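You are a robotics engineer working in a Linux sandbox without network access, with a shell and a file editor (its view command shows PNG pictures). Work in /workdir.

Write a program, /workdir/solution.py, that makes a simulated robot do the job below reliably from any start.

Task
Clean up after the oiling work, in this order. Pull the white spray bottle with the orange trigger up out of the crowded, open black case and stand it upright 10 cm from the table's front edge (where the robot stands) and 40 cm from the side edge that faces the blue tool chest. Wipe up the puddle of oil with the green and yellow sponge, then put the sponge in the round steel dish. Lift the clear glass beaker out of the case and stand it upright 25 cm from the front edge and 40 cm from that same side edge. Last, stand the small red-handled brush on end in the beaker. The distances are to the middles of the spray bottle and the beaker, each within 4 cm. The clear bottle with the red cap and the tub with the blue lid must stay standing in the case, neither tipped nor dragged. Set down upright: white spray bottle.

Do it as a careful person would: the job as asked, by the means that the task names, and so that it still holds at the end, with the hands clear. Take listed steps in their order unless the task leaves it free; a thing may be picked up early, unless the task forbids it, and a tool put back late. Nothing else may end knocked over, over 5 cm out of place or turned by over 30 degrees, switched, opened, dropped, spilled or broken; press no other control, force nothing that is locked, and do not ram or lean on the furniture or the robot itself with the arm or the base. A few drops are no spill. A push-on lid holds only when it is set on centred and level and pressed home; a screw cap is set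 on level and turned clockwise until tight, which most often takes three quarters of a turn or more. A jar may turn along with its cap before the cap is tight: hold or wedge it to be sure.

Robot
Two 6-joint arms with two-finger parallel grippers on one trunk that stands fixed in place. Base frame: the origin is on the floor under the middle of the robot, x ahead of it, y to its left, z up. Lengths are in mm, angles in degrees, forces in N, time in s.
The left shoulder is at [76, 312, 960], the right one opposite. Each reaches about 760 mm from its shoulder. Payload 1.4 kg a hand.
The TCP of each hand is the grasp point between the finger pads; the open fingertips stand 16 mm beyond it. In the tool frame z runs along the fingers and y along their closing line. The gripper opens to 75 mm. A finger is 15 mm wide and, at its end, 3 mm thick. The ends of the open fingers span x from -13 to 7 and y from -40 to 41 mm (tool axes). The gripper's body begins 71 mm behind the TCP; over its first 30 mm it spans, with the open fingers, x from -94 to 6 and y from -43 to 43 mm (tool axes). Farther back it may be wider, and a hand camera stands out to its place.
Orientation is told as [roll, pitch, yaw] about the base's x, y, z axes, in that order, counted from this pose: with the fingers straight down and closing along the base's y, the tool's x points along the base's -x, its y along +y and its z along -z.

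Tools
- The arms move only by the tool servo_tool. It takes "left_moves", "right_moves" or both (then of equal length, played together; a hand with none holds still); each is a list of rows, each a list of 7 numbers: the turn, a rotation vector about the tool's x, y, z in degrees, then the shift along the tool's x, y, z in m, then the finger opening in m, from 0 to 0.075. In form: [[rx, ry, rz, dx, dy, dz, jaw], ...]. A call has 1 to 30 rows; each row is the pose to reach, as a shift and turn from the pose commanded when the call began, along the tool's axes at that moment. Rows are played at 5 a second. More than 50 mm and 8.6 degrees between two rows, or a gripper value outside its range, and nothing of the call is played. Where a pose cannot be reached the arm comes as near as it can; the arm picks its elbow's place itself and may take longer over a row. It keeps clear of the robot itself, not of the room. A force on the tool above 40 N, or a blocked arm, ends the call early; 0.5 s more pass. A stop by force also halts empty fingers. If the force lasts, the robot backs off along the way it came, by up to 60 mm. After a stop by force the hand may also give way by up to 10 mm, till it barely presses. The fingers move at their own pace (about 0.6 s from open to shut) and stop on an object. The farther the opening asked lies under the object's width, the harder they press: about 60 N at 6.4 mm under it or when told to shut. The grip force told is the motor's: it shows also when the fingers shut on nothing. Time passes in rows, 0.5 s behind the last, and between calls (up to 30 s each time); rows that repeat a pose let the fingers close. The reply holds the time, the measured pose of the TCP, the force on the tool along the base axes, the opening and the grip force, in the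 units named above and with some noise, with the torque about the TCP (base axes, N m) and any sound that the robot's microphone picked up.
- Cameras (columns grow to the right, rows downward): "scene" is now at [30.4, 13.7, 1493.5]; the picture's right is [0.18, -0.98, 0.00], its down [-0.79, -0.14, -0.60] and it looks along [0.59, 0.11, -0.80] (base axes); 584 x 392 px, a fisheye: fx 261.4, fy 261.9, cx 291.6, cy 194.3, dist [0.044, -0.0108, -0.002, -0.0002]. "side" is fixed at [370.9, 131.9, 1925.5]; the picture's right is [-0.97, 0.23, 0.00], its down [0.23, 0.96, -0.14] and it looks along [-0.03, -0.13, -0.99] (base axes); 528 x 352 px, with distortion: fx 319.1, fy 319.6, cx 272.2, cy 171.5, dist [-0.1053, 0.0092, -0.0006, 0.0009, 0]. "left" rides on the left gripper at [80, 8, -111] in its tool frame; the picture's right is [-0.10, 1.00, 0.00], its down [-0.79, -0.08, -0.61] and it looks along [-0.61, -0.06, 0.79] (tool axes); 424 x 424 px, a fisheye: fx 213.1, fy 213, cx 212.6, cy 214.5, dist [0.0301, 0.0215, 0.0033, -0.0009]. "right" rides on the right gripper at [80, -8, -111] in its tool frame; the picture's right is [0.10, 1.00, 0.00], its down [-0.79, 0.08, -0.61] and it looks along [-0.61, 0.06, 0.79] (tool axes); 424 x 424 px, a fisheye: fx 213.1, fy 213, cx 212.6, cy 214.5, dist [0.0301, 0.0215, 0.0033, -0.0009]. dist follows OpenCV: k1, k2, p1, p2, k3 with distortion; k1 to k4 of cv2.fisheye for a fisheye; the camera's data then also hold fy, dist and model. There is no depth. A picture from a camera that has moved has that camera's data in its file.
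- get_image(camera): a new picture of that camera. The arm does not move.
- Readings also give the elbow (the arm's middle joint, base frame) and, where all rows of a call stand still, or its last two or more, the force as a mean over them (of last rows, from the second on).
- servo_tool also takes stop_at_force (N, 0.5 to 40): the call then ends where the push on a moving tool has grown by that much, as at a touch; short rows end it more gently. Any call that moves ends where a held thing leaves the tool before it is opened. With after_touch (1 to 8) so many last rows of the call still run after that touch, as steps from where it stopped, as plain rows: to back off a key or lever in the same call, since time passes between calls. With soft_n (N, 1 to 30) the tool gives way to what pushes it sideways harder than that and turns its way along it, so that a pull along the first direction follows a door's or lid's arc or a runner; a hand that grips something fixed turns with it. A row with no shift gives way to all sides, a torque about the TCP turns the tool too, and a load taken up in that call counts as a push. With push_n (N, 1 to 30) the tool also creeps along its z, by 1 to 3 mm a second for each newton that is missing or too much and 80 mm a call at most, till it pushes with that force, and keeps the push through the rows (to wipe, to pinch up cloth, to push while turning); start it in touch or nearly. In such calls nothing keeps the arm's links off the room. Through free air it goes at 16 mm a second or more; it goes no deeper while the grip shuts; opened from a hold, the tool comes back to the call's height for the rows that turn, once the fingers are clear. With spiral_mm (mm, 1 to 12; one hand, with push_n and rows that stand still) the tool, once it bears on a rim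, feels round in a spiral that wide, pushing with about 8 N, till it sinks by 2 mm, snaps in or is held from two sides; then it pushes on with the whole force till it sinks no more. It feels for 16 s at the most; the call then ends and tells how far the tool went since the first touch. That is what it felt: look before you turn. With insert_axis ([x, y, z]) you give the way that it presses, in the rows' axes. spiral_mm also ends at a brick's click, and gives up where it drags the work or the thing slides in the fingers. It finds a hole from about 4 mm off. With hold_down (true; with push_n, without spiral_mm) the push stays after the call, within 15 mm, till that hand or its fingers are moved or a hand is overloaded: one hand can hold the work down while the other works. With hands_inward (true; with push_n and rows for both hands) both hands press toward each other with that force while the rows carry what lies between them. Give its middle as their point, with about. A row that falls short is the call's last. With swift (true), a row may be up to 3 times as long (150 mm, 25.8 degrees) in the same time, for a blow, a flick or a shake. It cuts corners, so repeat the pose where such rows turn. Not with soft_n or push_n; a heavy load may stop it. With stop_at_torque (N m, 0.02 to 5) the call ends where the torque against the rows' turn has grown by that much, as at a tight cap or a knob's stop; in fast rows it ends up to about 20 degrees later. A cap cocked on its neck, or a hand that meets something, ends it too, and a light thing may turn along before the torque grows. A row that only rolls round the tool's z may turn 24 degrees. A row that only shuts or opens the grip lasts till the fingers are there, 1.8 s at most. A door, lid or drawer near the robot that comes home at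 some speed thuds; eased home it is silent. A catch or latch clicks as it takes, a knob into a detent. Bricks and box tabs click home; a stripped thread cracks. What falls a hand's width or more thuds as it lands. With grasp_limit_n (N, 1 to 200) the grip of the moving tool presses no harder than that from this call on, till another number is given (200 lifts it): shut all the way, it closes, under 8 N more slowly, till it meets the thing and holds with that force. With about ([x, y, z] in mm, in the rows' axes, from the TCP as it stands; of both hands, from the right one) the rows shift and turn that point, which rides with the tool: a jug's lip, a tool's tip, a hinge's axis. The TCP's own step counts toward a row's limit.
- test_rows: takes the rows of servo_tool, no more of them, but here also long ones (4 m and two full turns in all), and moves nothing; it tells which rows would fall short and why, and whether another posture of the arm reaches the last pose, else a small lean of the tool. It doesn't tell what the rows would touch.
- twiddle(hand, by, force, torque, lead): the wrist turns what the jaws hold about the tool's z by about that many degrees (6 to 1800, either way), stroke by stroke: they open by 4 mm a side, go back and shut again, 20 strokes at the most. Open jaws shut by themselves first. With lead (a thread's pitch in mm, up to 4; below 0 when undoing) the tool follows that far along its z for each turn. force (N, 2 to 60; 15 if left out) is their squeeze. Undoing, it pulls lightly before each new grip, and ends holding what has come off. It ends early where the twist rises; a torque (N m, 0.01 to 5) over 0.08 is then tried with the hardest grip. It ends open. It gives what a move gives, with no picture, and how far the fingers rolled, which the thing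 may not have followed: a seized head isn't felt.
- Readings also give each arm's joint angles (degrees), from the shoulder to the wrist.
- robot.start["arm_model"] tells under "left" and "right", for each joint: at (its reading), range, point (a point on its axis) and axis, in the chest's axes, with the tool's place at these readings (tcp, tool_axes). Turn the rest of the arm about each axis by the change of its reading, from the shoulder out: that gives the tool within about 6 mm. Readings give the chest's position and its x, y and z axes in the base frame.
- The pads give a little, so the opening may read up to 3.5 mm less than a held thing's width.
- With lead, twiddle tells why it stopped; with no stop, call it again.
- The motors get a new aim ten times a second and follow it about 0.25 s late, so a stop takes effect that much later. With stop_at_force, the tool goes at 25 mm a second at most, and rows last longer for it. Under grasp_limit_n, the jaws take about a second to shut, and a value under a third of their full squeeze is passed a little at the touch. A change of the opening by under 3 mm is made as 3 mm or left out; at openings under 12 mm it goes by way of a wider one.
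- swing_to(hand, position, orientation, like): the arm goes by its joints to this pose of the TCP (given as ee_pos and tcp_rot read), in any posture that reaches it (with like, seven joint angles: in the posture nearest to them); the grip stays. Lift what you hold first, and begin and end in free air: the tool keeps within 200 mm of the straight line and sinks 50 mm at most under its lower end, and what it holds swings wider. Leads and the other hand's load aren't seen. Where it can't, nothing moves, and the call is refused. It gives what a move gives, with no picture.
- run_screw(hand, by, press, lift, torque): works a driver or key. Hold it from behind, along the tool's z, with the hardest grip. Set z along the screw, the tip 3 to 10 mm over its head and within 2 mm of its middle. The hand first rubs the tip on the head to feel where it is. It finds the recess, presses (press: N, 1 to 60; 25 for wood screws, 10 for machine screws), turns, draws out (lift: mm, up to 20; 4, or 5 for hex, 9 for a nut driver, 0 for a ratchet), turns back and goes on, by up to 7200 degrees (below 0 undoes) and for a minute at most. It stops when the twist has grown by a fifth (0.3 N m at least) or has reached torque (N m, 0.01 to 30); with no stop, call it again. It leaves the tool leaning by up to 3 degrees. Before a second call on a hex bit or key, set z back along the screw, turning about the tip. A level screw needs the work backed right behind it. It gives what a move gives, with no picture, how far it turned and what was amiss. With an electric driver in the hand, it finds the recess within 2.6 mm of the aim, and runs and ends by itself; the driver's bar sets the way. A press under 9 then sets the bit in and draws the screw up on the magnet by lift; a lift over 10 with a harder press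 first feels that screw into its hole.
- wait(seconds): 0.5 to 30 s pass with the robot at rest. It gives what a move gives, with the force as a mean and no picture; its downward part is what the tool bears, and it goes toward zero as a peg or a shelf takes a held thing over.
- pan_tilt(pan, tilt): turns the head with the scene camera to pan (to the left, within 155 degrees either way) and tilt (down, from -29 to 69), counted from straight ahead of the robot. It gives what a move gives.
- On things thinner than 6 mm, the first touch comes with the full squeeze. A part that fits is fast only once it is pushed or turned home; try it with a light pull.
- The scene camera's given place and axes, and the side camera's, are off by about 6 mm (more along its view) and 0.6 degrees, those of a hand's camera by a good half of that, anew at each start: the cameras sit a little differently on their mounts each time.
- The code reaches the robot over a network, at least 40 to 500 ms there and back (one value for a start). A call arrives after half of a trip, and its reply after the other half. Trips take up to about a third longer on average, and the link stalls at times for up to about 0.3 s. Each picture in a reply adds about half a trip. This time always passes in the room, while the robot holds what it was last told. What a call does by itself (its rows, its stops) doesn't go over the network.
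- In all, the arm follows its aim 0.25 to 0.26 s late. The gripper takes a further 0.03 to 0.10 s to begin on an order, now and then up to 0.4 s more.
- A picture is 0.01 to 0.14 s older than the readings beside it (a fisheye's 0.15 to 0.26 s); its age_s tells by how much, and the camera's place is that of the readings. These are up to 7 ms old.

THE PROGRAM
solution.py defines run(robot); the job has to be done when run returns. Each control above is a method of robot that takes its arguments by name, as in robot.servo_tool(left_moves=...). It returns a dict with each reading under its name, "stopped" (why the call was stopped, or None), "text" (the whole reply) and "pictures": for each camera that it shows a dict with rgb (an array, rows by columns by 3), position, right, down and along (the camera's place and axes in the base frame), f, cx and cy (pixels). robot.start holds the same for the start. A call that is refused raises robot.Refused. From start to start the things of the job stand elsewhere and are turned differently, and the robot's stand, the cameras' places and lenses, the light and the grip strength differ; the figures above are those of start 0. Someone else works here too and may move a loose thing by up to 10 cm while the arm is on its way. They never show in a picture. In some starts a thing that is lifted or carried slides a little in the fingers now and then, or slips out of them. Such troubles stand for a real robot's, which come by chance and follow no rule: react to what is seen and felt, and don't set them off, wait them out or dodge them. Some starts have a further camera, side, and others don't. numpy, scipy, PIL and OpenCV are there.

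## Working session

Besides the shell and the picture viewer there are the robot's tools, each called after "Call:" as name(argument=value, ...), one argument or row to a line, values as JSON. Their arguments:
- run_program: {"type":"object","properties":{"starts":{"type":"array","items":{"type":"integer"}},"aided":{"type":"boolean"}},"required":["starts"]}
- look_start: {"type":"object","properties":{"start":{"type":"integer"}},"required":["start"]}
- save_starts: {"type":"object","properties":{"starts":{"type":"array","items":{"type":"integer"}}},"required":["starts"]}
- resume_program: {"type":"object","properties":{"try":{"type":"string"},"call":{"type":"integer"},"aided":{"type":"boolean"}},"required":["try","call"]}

Start 0 reads:
t: 0.0
left_ee_pos: [251.8, 478.1, 1029.1]
left_tcp_rot: [0.7, 0.1, 0.2]
left_ft_force: [0.1, -0.9, -0.8]
left_moment: [0.01, 0.02, 0.05]
left_finger_gap: 75.0
left_finger_force: 0.1
left_joint angles: [-36.8, 5.7, 0.0, 87.4, 86.5, 90.6, -36.6]
left_elbow: [96.9, 328.1, 1222.9]
right_ee_pos: [396.9, -299.7, 884.5]
right_tcp_rot: [-0.4, 0.0, 0.5]
right_ft_force: [-0.4, -0.8, 0.3]
right_moment: [-0.05, 0.0, -0.04]
right_finger_gap: 75.0
right_finger_force: 0.0
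right_joint angles: [0.3, 26.8, 0.0, 93.3, 59.9, 90.4, -0.2]
right_elbow: [199.1, -298.9, 1196.1]
chest position: [0.1, 0.1, 959.9]
chest axes: [[1.0, 0.0, 0.0], [0.0, 1.0, 0.0], [0.0, 0.0, 1.0]]
head pan, tilt: [10.1, 53.0]
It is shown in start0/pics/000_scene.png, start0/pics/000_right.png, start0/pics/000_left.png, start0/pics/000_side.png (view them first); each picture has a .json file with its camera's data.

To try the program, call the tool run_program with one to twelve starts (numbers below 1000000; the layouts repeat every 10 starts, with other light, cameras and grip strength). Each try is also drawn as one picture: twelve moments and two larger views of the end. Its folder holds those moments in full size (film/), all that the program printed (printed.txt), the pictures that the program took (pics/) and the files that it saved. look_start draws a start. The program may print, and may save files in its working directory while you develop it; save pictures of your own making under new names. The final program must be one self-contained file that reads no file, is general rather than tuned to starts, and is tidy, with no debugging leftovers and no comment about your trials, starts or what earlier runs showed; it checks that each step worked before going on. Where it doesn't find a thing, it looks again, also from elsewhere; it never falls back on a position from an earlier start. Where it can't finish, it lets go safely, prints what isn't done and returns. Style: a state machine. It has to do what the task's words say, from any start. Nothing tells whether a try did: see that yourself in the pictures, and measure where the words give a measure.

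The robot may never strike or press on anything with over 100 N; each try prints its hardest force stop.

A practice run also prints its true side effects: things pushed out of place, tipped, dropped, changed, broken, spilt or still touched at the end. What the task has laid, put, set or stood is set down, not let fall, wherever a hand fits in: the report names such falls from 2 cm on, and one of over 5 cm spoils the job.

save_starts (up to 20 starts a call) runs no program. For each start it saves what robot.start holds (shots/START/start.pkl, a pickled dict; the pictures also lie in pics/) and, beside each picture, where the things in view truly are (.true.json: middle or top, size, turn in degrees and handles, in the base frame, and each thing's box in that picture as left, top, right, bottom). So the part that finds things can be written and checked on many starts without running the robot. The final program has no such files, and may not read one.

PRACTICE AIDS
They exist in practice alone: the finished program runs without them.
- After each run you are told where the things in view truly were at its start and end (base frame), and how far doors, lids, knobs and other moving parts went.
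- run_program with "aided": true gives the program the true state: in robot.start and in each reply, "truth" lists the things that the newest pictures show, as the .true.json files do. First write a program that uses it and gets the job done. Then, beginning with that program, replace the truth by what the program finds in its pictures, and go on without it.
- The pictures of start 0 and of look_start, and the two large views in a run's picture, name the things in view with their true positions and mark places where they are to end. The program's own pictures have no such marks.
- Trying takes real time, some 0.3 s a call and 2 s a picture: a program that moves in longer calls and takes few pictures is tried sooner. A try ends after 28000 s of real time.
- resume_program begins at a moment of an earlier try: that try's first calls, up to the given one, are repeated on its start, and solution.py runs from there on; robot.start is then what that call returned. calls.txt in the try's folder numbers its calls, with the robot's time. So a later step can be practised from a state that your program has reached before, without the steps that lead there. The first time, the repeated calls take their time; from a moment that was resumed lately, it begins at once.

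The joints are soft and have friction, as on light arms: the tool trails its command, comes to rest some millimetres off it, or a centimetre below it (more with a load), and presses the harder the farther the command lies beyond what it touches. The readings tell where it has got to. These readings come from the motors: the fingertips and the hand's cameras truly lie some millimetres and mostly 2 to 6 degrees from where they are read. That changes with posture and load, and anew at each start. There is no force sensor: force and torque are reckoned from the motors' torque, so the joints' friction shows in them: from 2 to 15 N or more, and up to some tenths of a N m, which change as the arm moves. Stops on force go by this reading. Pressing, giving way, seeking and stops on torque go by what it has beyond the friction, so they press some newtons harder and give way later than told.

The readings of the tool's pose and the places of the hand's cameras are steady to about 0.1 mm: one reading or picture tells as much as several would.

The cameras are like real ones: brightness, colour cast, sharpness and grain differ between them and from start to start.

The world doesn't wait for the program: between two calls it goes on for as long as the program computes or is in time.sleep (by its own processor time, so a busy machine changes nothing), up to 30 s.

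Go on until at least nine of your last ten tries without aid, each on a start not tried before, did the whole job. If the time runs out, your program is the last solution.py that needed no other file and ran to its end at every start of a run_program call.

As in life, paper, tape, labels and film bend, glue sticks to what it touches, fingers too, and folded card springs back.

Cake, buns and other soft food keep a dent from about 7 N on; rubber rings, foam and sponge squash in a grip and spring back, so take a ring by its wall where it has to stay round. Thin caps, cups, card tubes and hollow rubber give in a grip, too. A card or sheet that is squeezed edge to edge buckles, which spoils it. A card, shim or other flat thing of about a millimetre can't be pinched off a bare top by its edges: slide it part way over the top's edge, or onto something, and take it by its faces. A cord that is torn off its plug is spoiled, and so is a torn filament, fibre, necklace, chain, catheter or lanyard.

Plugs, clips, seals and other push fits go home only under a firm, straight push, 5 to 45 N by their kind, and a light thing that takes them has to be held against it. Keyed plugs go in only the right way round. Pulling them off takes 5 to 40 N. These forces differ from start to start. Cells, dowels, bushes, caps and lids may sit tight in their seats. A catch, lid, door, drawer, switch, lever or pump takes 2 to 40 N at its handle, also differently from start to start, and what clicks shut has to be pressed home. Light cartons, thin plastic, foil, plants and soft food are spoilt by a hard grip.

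```bash
cd /workdir; ls -laR . | head -50; cat start0/pics/*.json; nproc; free -g; python3 -c "import cv2, scipy, numpy; print(cv2.__version__, scipy.__version__, numpy.__version__)"; python3 --version; pip list 2>/dev/null
```

```text
.:
total 16
drwxr-xr-x  4 agent agent 4096 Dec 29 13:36 .
drwxr-xr-x 22 root  root  4096 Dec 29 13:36 ..
drwxr-xr-x  2 agent agent 4096 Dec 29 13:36 pics
drwxr-xr-x  3 agent agent 4096 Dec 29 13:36 start0

./pics:
total 8
drwxr-xr-x 2 agent agent 4096 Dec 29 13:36 .
drwxr-xr-x 4 agent agent 4096 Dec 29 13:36 ..

./start0:
total 12
drwxr-xr-x 3 agent agent 4096 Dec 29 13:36 .
drwxr-xr-x 4 agent agent 4096 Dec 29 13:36 ..
drwxr-xr-x 2 agent agent 4096 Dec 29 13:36 pics

./start0/pics:
total 1232
drwxr-xr-x 2 agent agent   4096 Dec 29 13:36 .
drwxr-xr-x 3 agent agent   4096 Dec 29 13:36 ..
-rw-r--r-- 1 agent agent    272 Jan  1  1970 000_left.json
-rw-r--r-- 1 agent agent 277329 Jan  1  1970 000_left.png
-rw-r--r-- 1 agent agent    273 Jan  1  1970 000_right.json
-rw-r--r-- 1 agent agent 284343 Jan  1  1970 000_right.png
-rw-r--r-- 1 agent agent    270 Jan  1  1970 000_scene.json
-rw-r--r-- 1 agent agent 352449 Jan  1  1970 000_scene.png
-rw-r--r-- 1 agent agent    275 Jan  1  1970 000_side.json
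-rw-r--r-- 1 agent agent 314141 Jan  1  1970 000_side.png
{"position": [172.4, 485.0, 1140.0], "right": [0.0947, 0.9954, 0.0113], "down": [0.7872, -0.0818, 0.6112], "along": [0.6093, -0.049, -0.7914], "f": 213.1, "cx": 212.6, "cy": 214.5, "fy": 213.0, "dist": [0.0301, 0.0215, 0.0033, -0.0009], "model": "fisheye", "age_s": 0.202}{"position": [315.7, -307.3, 995.0], "right": [-0.1059, 0.9944, -0.0083], "down": [0.7858, 0.0889, 0.6121], "along": [0.6095, 0.0584, -0.7907], "f": 213.1, "cx": 212.6, "cy": 214.5, "fy": 213.0, "dist": [0.0301, 0.0215, 0.0033, -0.0009], "model": "fisheye", "age_s": 0.245}{"position": [30.4, 13.7, 1493.5], "right": [0.1756, -0.9845, 0.0], "down": [-0.7864, -0.1403, -0.6016], "along": [0.5922, 0.1057, -0.7988], "f": 261.4, "cx": 291.6, "cy": 194.3, "fy": 261.9, "dist": [0.044, -0.0108, -0.002, -0.0002], "model": "fisheye", "age_s": 0.223}{"position": [370.9, 131.9, 1925.5], "right": [-0.9735, 0.2286, 0.0], "down": [0.2265, 0.9644, -0.1368], "along": [-0.0313, -0.1332, -0.9906], "f": 319.1, "cx": 272.2, "cy": 171.5, "fy": 319.6, "dist": [-0.1053, 0.0092, -0.0006, 0.0009, 0], "model": "radial", "age_s": 0.112}2
               total        used        free      shared  buff/cache   available
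Mem:               3           0           3           0           0           3
Swap:              0           0           0
4.12.0 1.16.1 2.3.5
Python 3.13.15
```

View /workdir/start0/pics/000_scene.png

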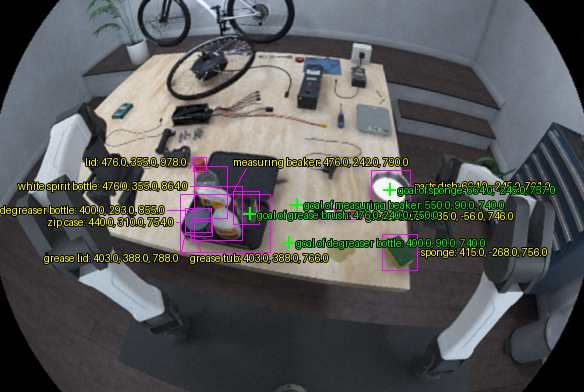

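View /workdir/start0/pics/000_side.png

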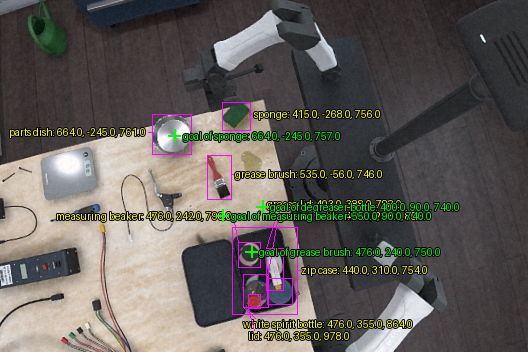

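View /workdir/start0/pics/000_left.png

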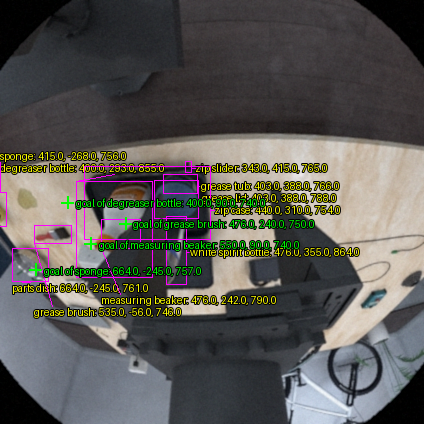

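View /workdir/start0/pics/000_right.png

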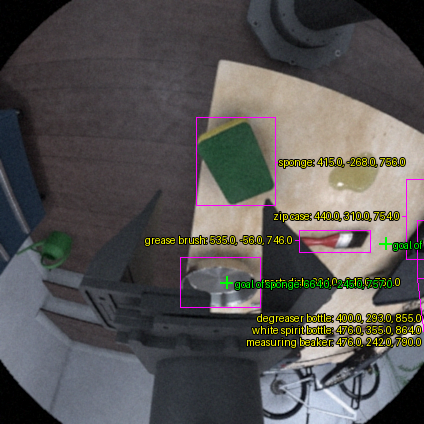

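Call:
save_starts(
  starts=[0,1,2,3,4,5,6,7,8,9,10,11,12,13,14,15,16,17,18,19],
)

```text
shots/0: start.pkl, pics/000_scene.true.json, pics/000_right.true.json, pics/000_left.true.json, pics/000_side.true.json
shots/1: start.pkl, pics/000_scene.true.json, pics/000_right.true.json, pics/000_left.true.json, pics/000_side.true.json
shots/2: start.pkl, pics/000_scene.true.json, pics/000_right.true.json, pics/000_left.true.json, pics/000_side.true.json
shots/3: start.pkl, pics/000_scene.true.json, pics/000_right.true.json, pics/000_left.true.json, pics/000_side.true.json
shots/4: start.pkl, pics/000_scene.true.json, pics/000_right.true.json, pics/000_left.true.json, pics/000_side.true.json
shots/5: start.pkl, pics/000_scene.true.json, pics/000_right.true.json, pics/000_left.true.json, pics/000_side.true.json
shots/6: start.pkl, pics/000_scene.true.json, pics/000_right.true.json, pics/000_left.true.json, pics/000_side.true.json
shots/7: start.pkl, pics/000_scene.true.json, pics/000_right.true.json, pics/000_left.true.json, pics/000_side.true.json
shots/8: start.pkl, pics/000_scene.true.json, pics/000_right.true.json, pics/000_left.true.json, pics/000_side.true.json
shots/9: start.pkl, pics/000_scene.true.json, pics/000_right.true.json, pics/000_left.true.json, pics/000_side.true.json
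shots/10: start.pkl, pics/000_scene.true.json, pics/000_right.true.json, pics/000_left.true.json, pics/000_side.true.json
shots/11: start.pkl, pics/000_scene.true.json, pics/000_right.true.json, pics/000_left.true.json, pics/000_side.true.json
shots/12: start.pkl, pics/000_scene.true.json, pics/000_right.true.json, pics/000_left.true.json, pics/000_side.true.json
shots/13: start.pkl, pics/000_scene.true.json, pics/000_right.true.json, pics/000_left.true.json, pics/000_side.true.json
shots/14: start.pkl, pics/000_scene.true.json, pics/000_right.true.json, pics/000_left.true.json, pics/000_side.true.json
shots/15: start.pkl, pics/000_scene.true.json, pics/000_right.true.json, pics/000_left.true.json, pics/000_side.true.json
shots/16: start.pkl, pics/000_scene.true.json, pics/000_right.true.json, pics/000_left.true.json, pics/000_side.true.json
shots/17: start.pkl, pics/000_scene.true.json, pics/000_right.true.json, pics/000_left.true.json, pics/000_side.true.json
shots/18: start.pkl, pics/000_scene.true.json, pics/000_right.true.json, pics/000_left.true.json, pics/000_side.true.json
shots/19: start.pkl, pics/000_scene.true.json, pics/000_right.true.json, pics/000_left.true.json, pics/000_side.true.json
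```

```bash
cd /workdir; ls shots/0 shots/0/pics; cat shots/0/pics/000_scene.true.json; python3 - <<'E'
import pickle, numpy as np
d=pickle.load(open('shots/0/start.pkl','rb'))
def show(d,ind=0):
    for k,v in d.items():
        if isinstance(v,dict):
            print(' '*ind,k); show(v,ind+2)
        elif isinstance(v,np.ndarray): print(' '*ind,k,v.shape,v.dtype)
        else: print(' '*ind,k,repr(v))
show(d)
E
```

```text
shots/0:
pics
start.pkl

shots/0/pics:
000_left.json
000_left.png
000_left.true.json
000_right.json
000_right.png
000_right.true.json
000_scene.json
000_scene.png
000_scene.true.json
000_side.json
000_side.png
000_side.true.json
{"time_s": 0.0, "things": [{"name": "degreaser bottle", "centre": [400.0, 293.0, 855.0], "size": [99.0, 52.0, 225.0], "yaw": -90.0, "tilt": 0, "foot_top_z": [743.0, 968.0], "box": [194, 186, 242, 240]}, {"name": "table front", "top": [450.0, 584.0, 740.0], "size": [1700.0, 260.0], "yaw": -90.0}, {"name": "white spirit bottle", "centre": [476.0, 355.0, 864.0], "size": [76.0, 76.0, 243.0], "yaw": -90.0, "tilt": 0, "foot_top_z": [743.0, 986.0], "box": [194, 166, 227, 218]}, {"name": "grease tub", "centre": [403.0, 388.0, 766.0], "size": [80.0, 78.0, 45.0], "yaw": -90.0, "tilt": 0, "foot_top_z": [743.0, 788.0], "box": [190, 221, 212, 236]}, {"name": "sponge", "centre": [415.0, -268.0, 756.0], "corners": [[469.0, -265.0, 743.0], [433.0, -217.0, 743.0], [361.0, -270.0, 757.0], [397.0, -319.0, 769.0]], "top_z": 772.0, "box": [382, 234, 417, 270]}, {"name": "parts dish", "centre": [664.0, -245.0, 761.0], "size": [150.0, 146.0, 42.0], "yaw": -85.0, "tilt": 0, "foot_top_z": [740.0, 782.0], "box": [371, 170, 410, 205]}, {"name": "measuring beaker", "centre": [476.0, 242.0, 790.0], "size": [75.0, 71.0, 95.0], "yaw": -90.0, "tilt": 0,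 "foot_top_z": [743.0, 838.0], "box": [233, 191, 259, 224]}, {"name": "grease brush", "centre": [535.0, -56.0, 746.0], "size": [165.0, 38.0, 12.0], "yaw": 101.0, "tilt": 0, "foot_top_z": [740.0, 753.0], "handles": [[544.0, -103.0, 746.0]], "box": [313, 208, 362, 219]}, {"name": "lid", "centre": [476.0, 355.0, 978.0], "size": [35.0, 35.0, 22.0], "yaw": -90.0, "tilt": 0, "foot_top_z": [967.0, 989.0], "box": [193, 157, 206, 171]}, {"name": "zip slider", "centre": [343.0, 415.0, 765.0], "handles": [[340.0, 415.0, 758.0]], "moves": "slides", "axis": [0.0, 1.0, 0.0], "now": 197.0, "shut_open": [0.0, 197.0]}, {"name": "grease lid", "centre": [403.0, 388.0, 788.0], "size": [86.0, 86.0, 9.0], "yaw": -90.0, "tilt": 0, "foot_top_z": [783.0, 792.0], "box": [185, 208, 211, 232]}, {"name": "zip case", "centre": [440.0, 310.0, 754.0], "size": [179.0, 279.0, 28.0], "yaw": 0.0, "tilt": 0, "foot_top_z": [740.0, 768.0], "box": [180, 194, 270, 252]}]} stopped None
 text 't: 0.0\nleft_ee_pos: [251.8, 478.1, 1029.1]\nleft_tcp_rot: [0.7, 0.1, 0.2]\nleft_ft_force: [0.1, -0.9, -0.8]\nleft_moment: [0.01, 0.02, 0.05]\nleft_finger_gap: 75.0\nleft_finger_force: 0.1\nleft_joint angles: [-36.8, 5.7, 0.0, 87.4, 86.5, 90.6, -36.6]\nleft_elbow: [96.9, 328.1, 1222.9]\nright_ee_pos: [396.9, -299.7, 884.5]\nright_tcp_rot: [-0.4, 0.0, 0.5]\nright_ft_force: [-0.4, -0.8, 0.3]\nright_moment: [-0.05, 0.0, -0.04]\nright_finger_gap: 75.0\nright_finger_force: 0.0\nright_joint angles: [0.3, 26.8, 0.0, 93.3, 59.9, 90.4, -0.2]\nright_elbow: [199.1, -298.9, 1196.1]\nchest position: [0.1, 0.1, 959.9]\nchest axes: [[1.0, 0.0, 0.0], [0.0, 1.0, 0.0], [0.0, 0.0, 1.0]]\nhead pan, tilt: [10.1, 53.0]'
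 t 0.0
 left_ee_pos [251.8, 478.1, 1029.1]
 left_tcp_rot [0.7, 0.1, 0.2]
 left_ft_force [0.1, -0.9, -0.8]
 left_moment [0.01, 0.02, 0.05]
 left_finger_gap 75.0
 left_finger_force 0.1
 left_joint angles [-36.8, 5.7, 0.0, 87.4, 86.5, 90.6, -36.6]
 left_elbow [96.9, 328.1, 1222.9]
 right_ee_pos [396.9, -299.7, 884.5]
 right_tcp_rot [-0.4, 0.0, 0.5]
 right_ft_force [-0.4, -0.8, 0.3]
 right_moment [-0.05, 0.0, -0.04]
 right_finger_gap 75.0
 right_finger_force 0.0
 right_joint angles [0.3, 26.8, 0.0, 93.3, 59.9, 90.4, -0.2]
 right_elbow [199.1, -298.9, 1196.1]
 chest position [0.1, 0.1, 959.9]
 chest axes [[1.0, 0.0, 0.0], [0.0, 1.0, 0.0], [0.0, 0.0, 1.0]]
 head pan, tilt [10.1, 53.0]
 pictures
   scene
     position (3,) float64
     right (3,) float64
     down (3,) float64
     along (3,) float64
     f 261.4
     cx 291.6
     cy 194.3
     fy 261.9
     dist (4,) float64
     model 'fisheye'
     age_s 0.223
     rgb (392, 584, 3) uint8
   right
     position (3,) float64
     right (3,) float64
     down (3,) float64
     along (3,) float64
     f 213.1
     cx 212.6
     cy 214.5
     fy 213.0
     dist (4,) float64
     model 'fisheye'
     age_s 0.245
     rgb (424, 424, 3) uint8
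   left
     position (3,) float64
     right (3,) float64
     down (3,) float64
     along (3,) float64
     f 213.1
     cx 212.6
     cy 214.5
     fy 213.0
     dist (4,) float64
     model 'fisheye'
     age_s 0.202
     rgb (424, 424, 3) uint8
   side
     position (3,) float64
     right (3,) float64
     down (3,) float64
     along (3,) float64
     f 319.1
     cx 272.2
     cy 171.5
     fy 319.6
     dist (5,) float64
     model 'radial'
     age_s 0.112
     rgb (352, 528, 3) uint8
 arm_model
   left
     at [-36.76, 5.7, 0.0, 87.42, 86.54, 90.58, -36.61]
     range [[-148.0, 173.0], [-88.0, 118.0], [0.0, 0.0], [2.0, 175.0], [-88.0, 88.0], [2.0, 178.0], [-118.0, 118.0]]
     point [[60.0, 300.0, -40.9], [76.0, 312.0, 0.0], [76.0, 312.0, 0.0], [97.0, 327.6, 262.7], [295.6, 476.0, 309.3], [327.6, 499.9, 235.5], [295.9, 476.7, 200.0]]
     axis [[0.0, 0.0, -1.0], [-0.5985, 0.8011, 0.0], [0.0, 0.0, 0.0], [-0.5985, 0.8011, 0.0], [-0.5985, 0.8011, 0.0], [0.8011, 0.5985, 0.006], [0.0013, -0.0117, 0.9999]]
     slides [False, False, False, False, False, False, False]
     tcp [251.8, 478.1, 69.1]
     tool_axes [[-1.0, -0.0027, 0.0012], [-0.0027, 0.9999, 0.0117], [-0.0013, 0.0117, -0.9999]]
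   right
     at [0.28, 26.81, 0.0, 93.3, 59.93, 90.45, -0.2]
     range [[-148.0, 173.0], [-88.0, 118.0], [0.0, 0.0], [2.0, 175.0], [-88.0, 88.0], [2.0, 178.0], [-118.0, 118.0]]
     point [[60.0, -300.0, -40.9], [80.0, -299.9, 0.0], [80.0, -299.9, 0.0], [199.1, -299.3, 235.6], [441.1, -298.1, 164.6], [480.6, -298.0, 90.6], [441.1, -298.4, 55.3]]
     axis [[0.0, 0.0, 1.0], [-0.0048, 1.0, 0.0], [0.0, 0.0, 0.0], [-0.0048, 1.0, 0.0], [-0.0048, 1.0, 0.0], [-1.0, -0.0048, 0.0006], [-0.0005, -0.0078, -1.0]]
     slides [False, False, False, False, False, False, False]
     tcp [397.0, -299.8, -75.6]
     tool_axes [[-1.0, -0.0084, 0.0006], [-0.0084, 0.9999, -0.0078], [-0.0005, -0.0078, -1.0]]
```

```bash
cd /workdir; python3 - <<'E'
import pickle, json, numpy as np, glob
for s in range(20):
    d=pickle.load(open(f'shots/{s}/start.pkl','rb'))
    print('---',s,list(d['pictures']), d['left_ee_pos'], d['right_ee_pos'], d['head pan, tilt'], d['chest position'], d['pictures']['scene']['position'], d['pictures']['scene']['f'],d['pictures']['scene']['rgb'].shape,d['pictures']['left']['f'],d['pictures']['left']['rgb'].shape)
    T={}
    for f in glob.glob(f'shots/{s}/pics/*.true.json'):
        for t in json.load(open(f))['things']: T[t['name']]=t
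    if s<11:
      for k in sorted(T):
        t=T[k]; print('   ',k,t.get('centre',t.get('top')),t.get('size'),t.get('yaw'),t.get('corners',''),t.get('handles',''))
E
```

```text
--- 0 ['scene', 'right', 'left', 'side'] [251.8, 478.1, 1029.1] [396.9, -299.7, 884.5] [10.1, 53.0] [0.1, 0.1, 959.9] [  30.4   13.7 1493.5] 261.4 (392, 584, 3) 213.1 (424, 424, 3)
    degreaser bottle [400.0, 293.0, 855.0] [99.0, 52.0, 225.0] -90.0  
    grease brush [535.0, -56.0, 746.0] [165.0, 38.0, 12.0] 101.0  [[544.0, -103.0, 746.0]]
    grease lid [403.0, 388.0, 788.0] [86.0, 86.0, 9.0] -90.0  
    grease tub [403.0, 388.0, 766.0] [80.0, 78.0, 45.0] -90.0  
    lid [476.0, 355.0, 978.0] [35.0, 35.0, 22.0] -90.0  
    measuring beaker [476.0, 242.0, 790.0] [75.0, 71.0, 95.0] -90.0  
    parts dish [664.0, -245.0, 761.0] [150.0, 146.0, 42.0] -85.0  
    sponge [415.0, -268.0, 756.0] None None [[469.0, -265.0, 743.0], [433.0, -217.0, 743.0], [361.0, -270.0, 757.0], [397.0, -319.0, 769.0]] 
    table front [450.0, 584.0, 740.0] [1700.0, 260.0] -90.0  
    white spirit bottle [476.0, 355.0, 864.0] [76.0, 76.0, 243.0] -90.0  
    zip case [440.0, 310.0, 754.0] [179.0, 279.0, 28.0] 0.0  
    zip slider [343.0, 415.0, 765.0] None None  [[340.0, 415.0, 758.0]]
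--- 1 ['scene', 'right', 'left', 'side'] [265.8, 456.4, 1028.3] [255.2, -101.0, 1030.5] [-1.5, 47.9] [0.0, 0.1, 960.0] [  36.7   -2.1 1500.6] 261.4 (392, 584, 3) 213.1 (424, 424, 3)
    degreaser bottle [350.0, 243.0, 855.0] [99.0, 52.0, 225.0] -90.0  
    degreaser bottle trigger [350.0, 274.0, 923.0] None None  [[350.0, 281.0, 918.0]]
    grease brush [506.0, -118.0, 746.0] [165.0, 38.0, 12.0] 7.0  [[458.0, -124.0, 746.0]]
    grease lid [353.0, 338.0, 788.0] [86.0, 86.0, 9.0] -90.0  
    grease tub [353.0, 338.0, 766.0] [80.0, 78.0, 45.0] -90.0  
    lid [427.0, 305.0, 978.0] [35.0, 35.0, 22.0] -90.0  
    measuring beaker [426.0, 192.0, 790.0] [75.0, 71.0, 95.0] -90.0  
    parts dish [640.0, -282.0, 761.0] [150.0, 146.0, 42.0] -103.0  
    sponge [406.0, -257.0, 756.0] None None [[460.0, -260.0, 757.0], [429.0, -208.0, 743.0], [352.0, -255.0, 743.0], [383.0, -306.0, 743.0]] 
    table front [400.0, 534.0, 740.0] [1700.0, 260.0] -90.0  
    white spirit bottle [427.0, 305.0, 864.0] [76.0, 76.0, 243.0] -90.0  
    zip case [390.0, 260.0, 754.0] [179.0, 279.0, 28.0] 0.0  
    zip slider [293.0, 365.0, 765.0] None None  [[290.0, 365.0, 758.0]]
--- 2 ['scene', 'right', 'left', 'side'] [268.0, 454.7, 1029.6] [286.5, -169.0, 1030.1] [-19.8, 53.6] [0.1, 0.0, 959.9] [  26.4  -26.1 1492.7] 261.4 (392, 584, 3) 213.1 (424, 424, 3)
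    case lid [572.0, 260.0, 774.0] None None  [[658.0, 260.0, 790.0]]
    degreaser bottle [350.0, 243.0, 855.0] [99.0, 52.0, 225.0] -90.0  
    degreaser bottle trigger [350.0, 274.0, 923.0] None None  [[350.0, 281.0, 918.0]]
    grease brush [516.0, -104.0, 746.0] [165.0, 38.0, 12.0] -26.0  [[473.0, -83.0, 746.0]]
    grease lid [353.0, 338.0, 788.0] [86.0, 86.0, 9.0] -90.0  
    grease tub [353.0, 338.0, 766.0] [80.0, 78.0, 45.0] -90.0  
    lid [427.0, 305.0, 978.0] [35.0, 35.0, 22.0] -90.0  
    measuring beaker [426.0, 192.0, 790.0] [75.0, 71.0, 95.0] -90.0  
    parts dish [546.0, -290.0, 761.0] [150.0, 146.0, 42.0] -79.0  
    sponge [335.0, -306.0, 756.0] None None [[389.0, -309.0, 757.0], [358.0, -257.0, 743.0], [281.0, -304.0, 743.0], [312.0, -355.0, 743.0]] 
    table front [400.0, 534.0, 740.0] [1700.0, 260.0] -90.0  
    white spirit bottle [427.0, 305.0, 864.0] [76.0, 76.0, 243.0] -90.0  
    zip case [390.0, 260.0, 754.0] [179.0, 279.0, 28.0] 0.0  
    zip slider [293.0, 365.0, 765.0] None None  [[290.0, 365.0, 758.0]]
--- 3 ['scene', 'right', 'left', 'side'] [262.7, 459.9, 1028.4] [256.7, -95.9, 1029.8] [29.1, 67.3] [-0.0, 0.0, 960.0] [   6.5   29.3 1476.2] 261.4 (392, 584, 3) 213.1 (424, 424, 3)
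    case lid [572.0, 260.0, 774.0] None None  [[658.0, 260.0, 790.0]]
    degreaser bottle [350.0, 243.0, 855.0] [99.0, 52.0, 225.0] -90.0  
    degreaser bottle trigger [350.0, 274.0, 923.0] None None  [[350.0, 281.0, 918.0]]
    grease brush [507.0, -74.0, 746.0] [165.0, 38.0, 12.0] 158.0  [[552.0, -92.0, 746.0]]
    grease lid [353.0, 338.0, 788.0] [86.0, 86.0, 9.0] -90.0  
    grease tub [353.0, 338.0, 766.0] [80.0, 78.0, 45.0] -90.0  
    lid [427.0, 305.0, 978.0] [35.0, 35.0, 22.0] -90.0  
    measuring beaker [434.0, 215.0, 790.0] [75.0, 71.0, 95.0] 176.0  
    parts dish [554.0, -263.0, 761.0] [150.0, 146.0, 42.0] 174.0  
    sponge [362.0, -302.0, 756.0] None None [[416.0, -306.0, 743.0], [386.0, -254.0, 743.0], [308.0, -298.0, 769.0], [338.0, -350.0, 743.0]] 
    table front [400.0, 534.0, 740.0] [1700.0, 260.0] -90.0  
    white spirit bottle [427.0, 305.0, 864.0] [76.0, 76.0, 243.0] -90.0  
    zip case [390.0, 260.0, 754.0] [179.0, 279.0, 28.0] 0.0  
    zip slider [293.0, 365.0, 765.0] None None  [[290.0, 365.0, 758.0]]
--- 4 ['scene', 'right', 'left', 'side'] [260.2, 463.8, 1028.1] [304.0, -148.8, 1028.9] [12.1, 58.0] [0.3, 0.1, 960.1] [  24.3   15.1 1487. ] 261.4 (392, 584, 3) 213.1 (424, 424, 3)
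    degreaser bottle [400.0, 243.0, 855.0] [99.0, 52.0, 225.0] -90.0  
    degreaser bottle trigger [400.0, 274.0, 923.0] None None  [[400.0, 281.0, 918.0]]
    grease brush [557.0, -68.0, 746.0] [165.0, 38.0, 12.0] 4.0  [[509.0, -71.0, 746.0]]
    grease lid [403.0, 338.0, 788.0] [86.0, 86.0, 9.0] -90.0  
    grease tub [403.0, 338.0, 766.0] [80.0, 78.0, 45.0] -90.0  
    lid [477.0, 305.0, 978.0] [35.0, 35.0, 22.0] -90.0  
    measuring beaker [476.0, 192.0, 790.0] [75.0, 71.0, 95.0] -90.0  
    parts dish [620.0, -199.0, 761.0] [150.0, 146.0, 42.0] -162.0  
    sponge [349.0, -253.0, 756.0] None None [[397.0, -278.0, 743.0], [390.0, -218.0, 743.0], [301.0, -228.0, 757.0], [308.0, -288.0, 743.0]] 
    table front [450.0, 534.0, 740.0] [1700.0, 260.0] -90.0  
    white spirit bottle [477.0, 305.0, 864.0] [76.0, 76.0, 243.0] -90.0  
    zip case [440.0, 260.0, 754.0] [179.0, 279.0, 28.0] 0.0  
    zip slider [343.0, 365.0, 765.0] None None  [[340.0, 365.0, 758.0]]
--- 5 ['scene', 'right', 'left', 'side'] [265.4, 462.3, 1027.4] [255.1, -96.2, 1029.4] [-17.1, 59.4] [-0.2, 0.0, 960.0] [  21.2  -20.7 1485.2] 261.4 (392, 584, 3) 213.1 (424, 424, 3)
    degreaser bottle [400.0, 243.0, 855.0] [99.0, 52.0, 225.0] -90.0  
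    degreaser bottle trigger [400.0, 274.0, 923.0] None None  [[400.0, 281.0, 918.0]]
    grease brush [542.0, -54.0, 746.0] [165.0, 38.0, 12.0] 9.0  [[494.0, -62.0, 746.0]]
    grease lid [403.0, 338.0, 788.0] [86.0, 86.0, 9.0] -90.0  
    grease tub [403.0, 338.0, 766.0] [80.0, 78.0, 45.0] -90.0  
    lid [477.0, 305.0, 978.0] [35.0, 35.0, 22.0] -90.0  
    measuring beaker [476.0, 192.0, 790.0] [75.0, 71.0, 95.0] -90.0  
    parts dish [612.0, -302.0, 761.0] [150.0, 146.0, 42.0] 180.0  
    sponge [470.0, -262.0, 756.0] None None [[517.0, -289.0, 757.0], [477.0, -209.0, 769.0], [423.0, -235.0, 743.0], [463.0, -316.0, 743.0]] 
    table front [450.0, 534.0, 740.0] [1700.0, 260.0] -90.0  
    white spirit bottle [477.0, 305.0, 864.0] [76.0, 76.0, 243.0] -90.0  
    zip case [440.0, 260.0, 754.0] [179.0, 279.0, 28.0] 0.0  
    zip slider [343.0, 365.0, 765.0] None None  [[340.0, 365.0, 758.0]]
--- 6 ['scene', 'right', 'left', 'side'] [305.5, 300.0, 1029.2] [275.9, -185.7, 1029.6] [-15.7, 68.8] [0.0, -0.1, 960.0] [   9.9  -15.7 1474.7] 261.4 (392, 584, 3) 213.1 (424, 424, 3)
    case lid [622.0, 210.0, 774.0] None None  [[708.0, 210.0, 790.0]]
    degreaser bottle [400.0, 193.0, 855.0] [99.0, 52.0, 225.0] -90.0  
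    degreaser bottle trigger [400.0, 224.0, 923.0] None None  [[400.0, 231.0, 918.0]]
    grease brush [545.0, -140.0, 746.0] [165.0, 38.0, 12.0] -16.0  [[499.0, -127.0, 746.0]]
    grease lid [403.0, 288.0, 788.0] [86.0, 86.0, 9.0] -90.0  
    grease tub [403.0, 288.0, 766.0] [80.0, 78.0, 45.0] -90.0  
    lid [477.0, 255.0, 978.0] [35.0, 35.0, 22.0] -90.0  
    measuring beaker [487.0, 117.0, 790.0] [75.0, 71.0, 95.0] 86.0  
    parts dish [735.0, -331.0, 761.0] [150.0, 146.0, 42.0] -2.0  
    sponge [440.0, -303.0, 756.0] None None [[492.0, -316.0, 743.0], [432.0, -250.0, 757.0], [388.0, -291.0, 743.0], [449.0, -356.0, 743.0]] 
    table front [450.0, 484.0, 740.0] [1700.0, 260.0] -90.0  
    white spirit bottle [477.0, 255.0, 864.0] [76.0, 76.0, 243.0] -90.0  
    zip case [440.0, 210.0, 754.0] [179.0, 279.0, 28.0] 0.0  
    zip slider [343.0, 315.0, 765.0] None None  [[340.0, 315.0, 758.0]]
--- 7 ['scene', 'right', 'left', 'side'] [266.9, 456.2, 1027.7] [296.4, -151.0, 1030.2] [-16.1, 68.8] [-0.0, 0.1, 959.9] [   9.8  -16.  1474.7] 261.4 (392, 584, 3) 213.1 (424, 424, 3)
    degreaser bottle [450.0, 243.0, 855.0] [99.0, 52.0, 225.0] -90.0  
    degreaser bottle trigger [450.0, 274.0, 923.0] None None  [[450.0, 281.0, 918.0]]
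    grease brush [596.0, -112.0, 746.0] [165.0, 38.0, 12.0] -157.0  [[640.0, -93.0, 746.0]]
    grease lid [453.0, 338.0, 788.0] [86.0, 86.0, 9.0] -90.0  
    grease tub [453.0, 338.0, 766.0] [80.0, 78.0, 45.0] -90.0  
    lid [527.0, 305.0, 978.0] [35.0, 35.0, 22.0] -90.0  
    measuring beaker [526.0, 192.0, 790.0] [75.0, 71.0, 95.0] -90.0  
    parts dish [654.0, -268.0, 761.0] [150.0, 146.0, 42.0] 106.0  
    sponge [484.0, -319.0, 756.0] None None [[536.0, -331.0, 743.0], [475.0, -266.0, 743.0], [431.0, -307.0, 743.0], [493.0, -372.0, 757.0]] 
    table front [500.0, 534.0, 740.0] [1700.0, 260.0] -90.0  
    white spirit bottle [527.0, 305.0, 864.0] [76.0, 76.0, 243.0] -90.0  
    zip case [490.0, 260.0, 754.0] [179.0, 279.0, 28.0] 0.0  
    zip slider [393.0, 365.0, 765.0] None None  [[390.0, 365.0, 758.0]]
--- 8 ['scene', 'right', 'left', 'side'] [267.6, 455.6, 1028.0] [248.4, -115.6, 1030.2] [24.3, 52.1] [-0.0, 0.1, 960.1] [  25.7   32.3 1494.7] 261.4 (392, 584, 3) 213.1 (424, 424, 3)
    degreaser bottle [400.0, 243.0, 855.0] [99.0, 52.0, 225.0] -90.0  
    degreaser bottle trigger [400.0, 274.0, 923.0] None None  [[400.0, 281.0, 918.0]]
    grease brush [549.0, -159.0, 746.0] [165.0, 38.0, 12.0] -96.0  [[554.0, -111.0, 746.0]]
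    grease lid [403.0, 338.0, 788.0] [86.0, 86.0, 9.0] -90.0  
    grease tub [403.0, 338.0, 766.0] [80.0, 78.0, 45.0] -90.0  
    lid [477.0, 305.0, 978.0] [35.0, 35.0, 22.0] -90.0  
    measuring beaker [476.0, 192.0, 790.0] [75.0, 71.0, 95.0] -90.0  
    parts dish [702.0, -284.0, 761.0] [150.0, 146.0, 42.0] -176.0  
    sponge [339.0, -263.0, 756.0] None None [[379.0, -299.0, 743.0], [356.0, -212.0, 769.0], [299.0, -227.0, 743.0], [322.0, -314.0, 743.0]] 
    table front [450.0, 534.0, 740.0] [1700.0, 260.0] -90.0  
    white spirit bottle [477.0, 305.0, 864.0] [76.0, 76.0, 243.0] -90.0  
    zip case [440.0, 260.0, 754.0] [179.0, 279.0, 28.0] 0.0  
    zip slider [343.0, 365.0, 765.0] None None  [[340.0, 365.0, 758.0]]
--- 9 ['scene', 'right', 'left', 'side'] [324.2, 222.4, 1030.0] [256.0, -89.4, 1029.3] [-4.5, 68.8] [-0.1, -0.2, 959.9] [  11.8   -4.6 1474.7] 261.4 (392, 584, 3) 213.1 (424, 424, 3)
    case lid [572.0, 310.0, 774.0] None None  [[658.0, 310.0, 790.0]]
    degreaser bottle [350.0, 293.0, 855.0] [99.0, 52.0, 225.0] -90.0  
    degreaser bottle trigger [350.0, 324.0, 923.0] None None  [[350.0, 331.0, 918.0]]
    grease brush [494.0, -35.0, 746.0] [165.0, 38.0, 12.0] 160.0  [[539.0, -52.0, 746.0]]
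    grease lid [353.0, 388.0, 788.0] [86.0, 86.0, 9.0] -90.0  
    grease tub [353.0, 388.0, 766.0] [80.0, 78.0, 45.0] -90.0  
    lid [427.0, 355.0, 978.0] [35.0, 35.0, 22.0] -90.0  
    measuring beaker [426.0, 242.0, 790.0] [75.0, 71.0, 95.0] -90.0  
    parts dish [553.0, -175.0, 761.0] [150.0, 146.0, 42.0] 91.0  
    sponge [413.0, -269.0, 756.0] None None [[462.0, -247.0, 743.0], [412.0, -215.0, 743.0], [364.0, -291.0, 757.0], [414.0, -323.0, 769.0]] 
    table front [400.0, 584.0, 740.0] [1700.0, 260.0] -90.0  
    white spirit bottle [427.0, 355.0, 864.0] [76.0, 76.0, 243.0] -90.0  
    zip case [390.0, 310.0, 754.0] [179.0, 279.0, 28.0] 0.0  
    zip slider [293.0, 415.0, 765.0] None None  [[290.0, 415.0, 758.0]]
--- 10 ['scene', 'right', 'left', 'side'] [251.7, 476.9, 1028.2] [396.7, -302.1, 884.4] [20.8, 66.6] [0.0, -0.0, 960.0] [  11.1   21.7 1477. ] 261.4 (392, 584, 3) 213.1 (424, 424, 3)
    degreaser bottle [400.0, 293.0, 855.0] [99.0, 52.0, 225.0] -90.0  
    grease brush [535.0, -56.0, 746.0] [165.0, 38.0, 12.0] 101.0  [[544.0, -103.0, 746.0]]
    grease lid [403.0, 388.0, 788.0] [86.0, 86.0, 9.0] -90.0  
    grease tub [403.0, 388.0, 766.0] [80.0, 78.0, 45.0] -90.0  
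    lid [476.0, 355.0, 978.0] [35.0, 35.0, 22.0] -90.0  
    measuring beaker [476.0, 242.0, 790.0] [75.0, 71.0, 95.0] -90.0  
    parts dish [664.0, -245.0, 761.0] [150.0, 146.0, 42.0] -85.0  
    sponge [415.0, -268.0, 756.0] None None [[469.0, -265.0, 743.0], [433.0, -217.0, 743.0], [361.0, -270.0, 757.0], [397.0, -319.0, 769.0]] 
    table front [450.0, 584.0, 740.0] [1700.0, 260.0] -90.0  
    white spirit bottle [476.0, 355.0, 864.0] [76.0, 76.0, 243.0] -90.0  
    zip case [440.0, 310.0, 754.0] [179.0, 279.0, 28.0] 0.0  
--- 11 ['scene', 'right', 'left', 'side'] [251.4, 101.1, 1030.4] [290.9, -163.8, 1030.6] [22.4, 68.8] [0.0, -0.0, 960.0] [   7.7   22.1 1474.7] 261.4 (392, 584, 3) 213.1 (424, 424, 3)
--- 12 ['scene', 'right', 'left', 'side'] [265.9, 452.6, 1029.8] [250.6, -110.0, 1030.0] [-17.4, 39.1] [0.1, -0.0, 960.0] [  40.1  -26.9 1513.9] 261.4 (392, 584, 3) 213.1 (424, 424, 3)
--- 13 ['scene', 'right', 'left', 'side'] [262.9, 460.4, 1028.9] [250.2, -112.0, 1030.2] [-2.5, 48.4] [0.1, 0.1, 959.9] [  36.3   -3.5 1499.9] 261.4 (392, 584, 3) 213.1 (424, 424, 3)
--- 14 ['scene', 'right', 'left', 'side'] [260.1, 463.8, 1028.1] [254.8, -104.2, 1029.7] [0.7, 40.1] [-0.1, -0.0, 959.9] [4.3400e+01 1.2000e+00 1.5123e+03] 261.4 (392, 584, 3) 213.1 (424, 424, 3)
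--- 15 ['scene', 'right', 'left', 'side'] [263.4, 459.2, 1027.6] [253.8, -99.4, 1029.7] [22.1, 68.8] [-0.0, -0.0, 960.0] [   7.8   21.9 1474.8] 261.4 (392, 584, 3) 213.1 (424, 424, 3)
--- 16 ['scene', 'right', 'left', 'side'] [281.3, 436.9, 1027.9] [246.5, -118.9, 1029.8] [22.9, 50.6] [0.0, -0.0, 959.9] [  27.8   31.2 1496.7] 261.4 (392, 584, 3) 213.1 (424, 424, 3)
--- 17 ['scene', 'right', 'left', 'side'] [306.0, 299.5, 1028.9] [257.9, -91.4, 1029.9] [10.4, 60.2] [-0.1, -0.0, 960.0] [  22.1   12.6 1484.2] 261.4 (392, 584, 3) 213.1 (424, 424, 3)
--- 18 ['scene', 'right', 'left', 'side'] [267.5, 455.5, 1027.8] [297.7, -152.9, 1029.8] [24.6, 68.8] [0.1, -0.0, 960.0] [   6.7   24.2 1474.7] 261.4 (392, 584, 3) 213.1 (424, 424, 3)
--- 19 ['scene', 'right', 'left', 'side'] [246.6, 112.9, 1031.0] [396.1, -302.4, 884.4] [7.9, 65.9] [0.0, 0.1, 960.1] [  15.4    8.5 1477.7] 261.4 (392, 584, 3) 213.1 (424, 424, 3)
```

```bash
cd /workdir; mkdir -p v; python3 - <<'E'
import pickle, cv2, numpy as np
ims=[]
for s in range(10):
    d=pickle.load(open(f'shots/{s}/start.pkl','rb'))
    im=d['pictures']['scene']['rgb'][:,:,::-1].copy()
    cv2.putText(im,str(s),(10,30),0,1,(0,255,255),2)
    ims.append(im)
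cv2.imwrite('v/a.png',np.vstack([np.hstack(ims[0:3]),np.hstack(ims[3:6])]))
cv2.imwrite('v/b.png',np.vstack([np.hstack(ims[6:8]),np.hstack(ims[8:10])]))
d=pickle.load(open(f'shots/0/start.pkl','rb'))
cv2.imwrite('v/c.png',cv2.resize(d['pictures']['scene']['rgb'][120:310,130:440,::-1],None,fx=5,fy=5,interpolation=cv2.INTER_CUBIC))
E
```

```text
(no output)
```

View /workdir/v/a.png

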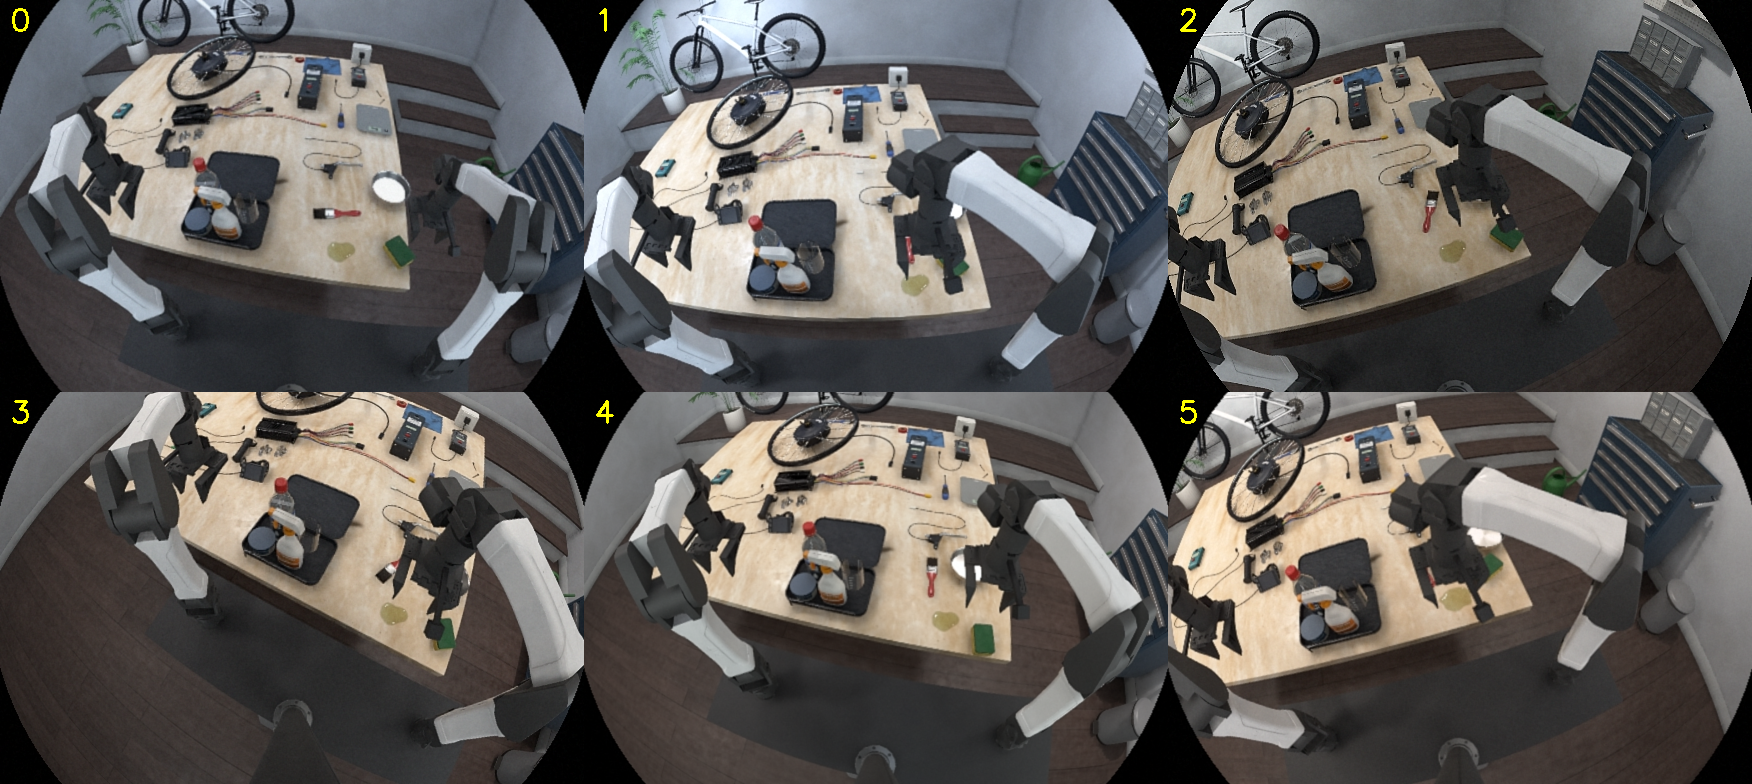

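View /workdir/v/c.png

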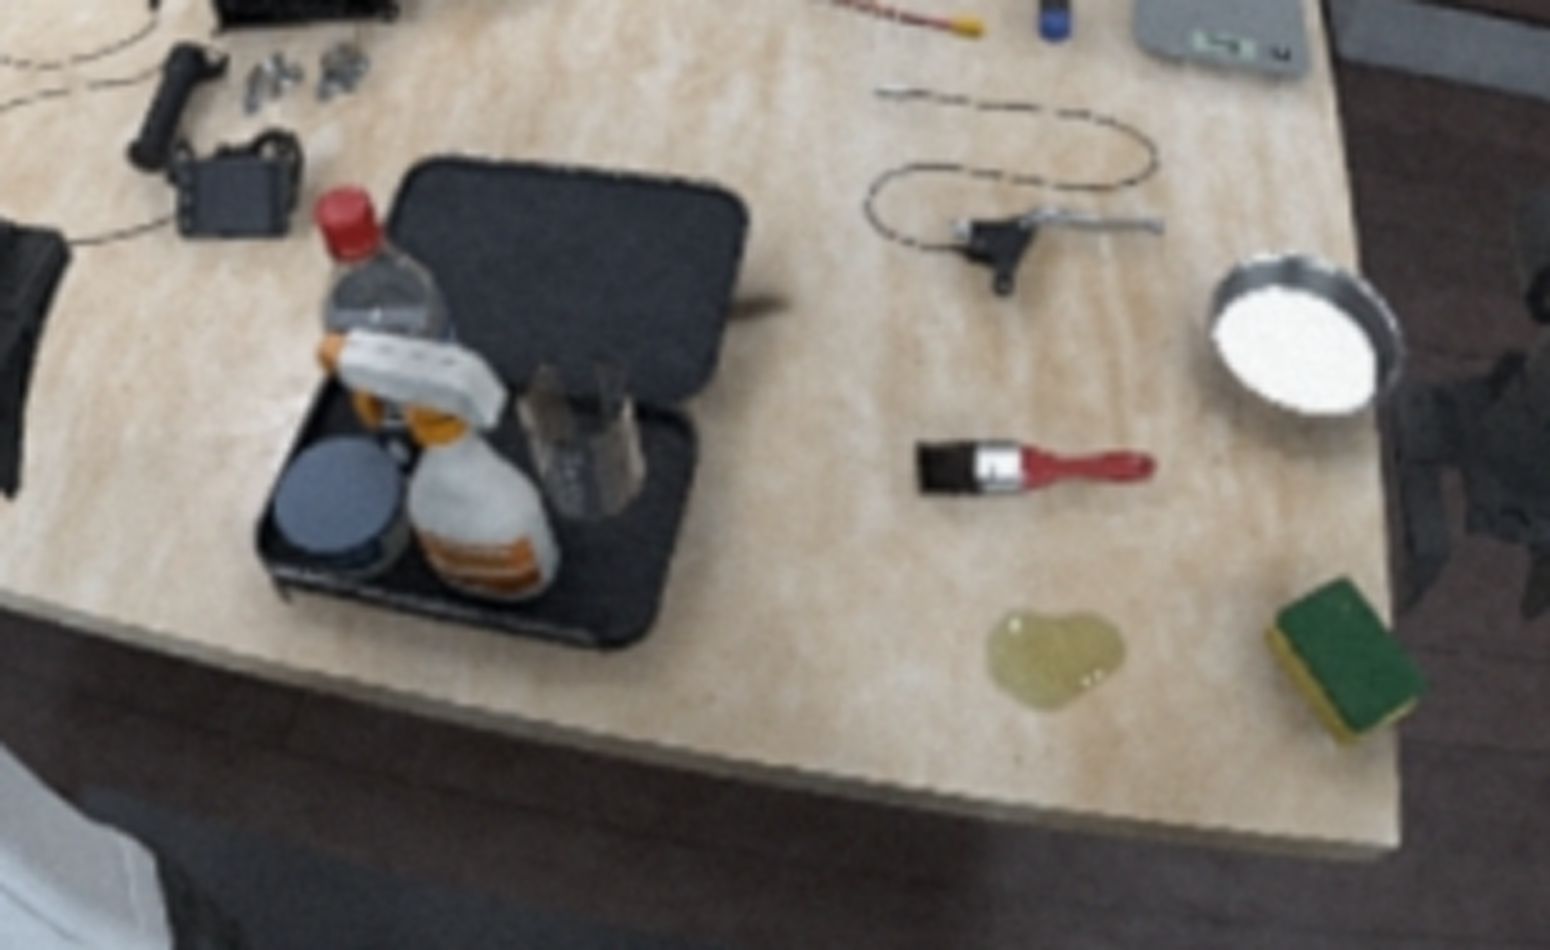

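```bash
cd /workdir; python3 - <<'E'
import pickle, cv2, numpy as np
ims=[];ims2=[]
for s in [0,1,3,6,9,11]:
    d=pickle.load(open(f'shots/{s}/start.pkl','rb'))
    im=d['pictures']['left']['rgb'][:,:,::-1].copy()
    cv2.putText(im,str(s),(10,30),0,1,(0,255,255),2)
    ims.append(im)
    im=d['pictures']['right']['rgb'][:,:,::-1].copy()
    ims2.append(im)
cv2.imwrite('v/a.png',np.vstack([np.hstack(ims[0:4]),np.hstack(ims[4:6]+ims2[0:2]),np.hstack(ims2[2:6])]))
E
```

```text
(no output)
```

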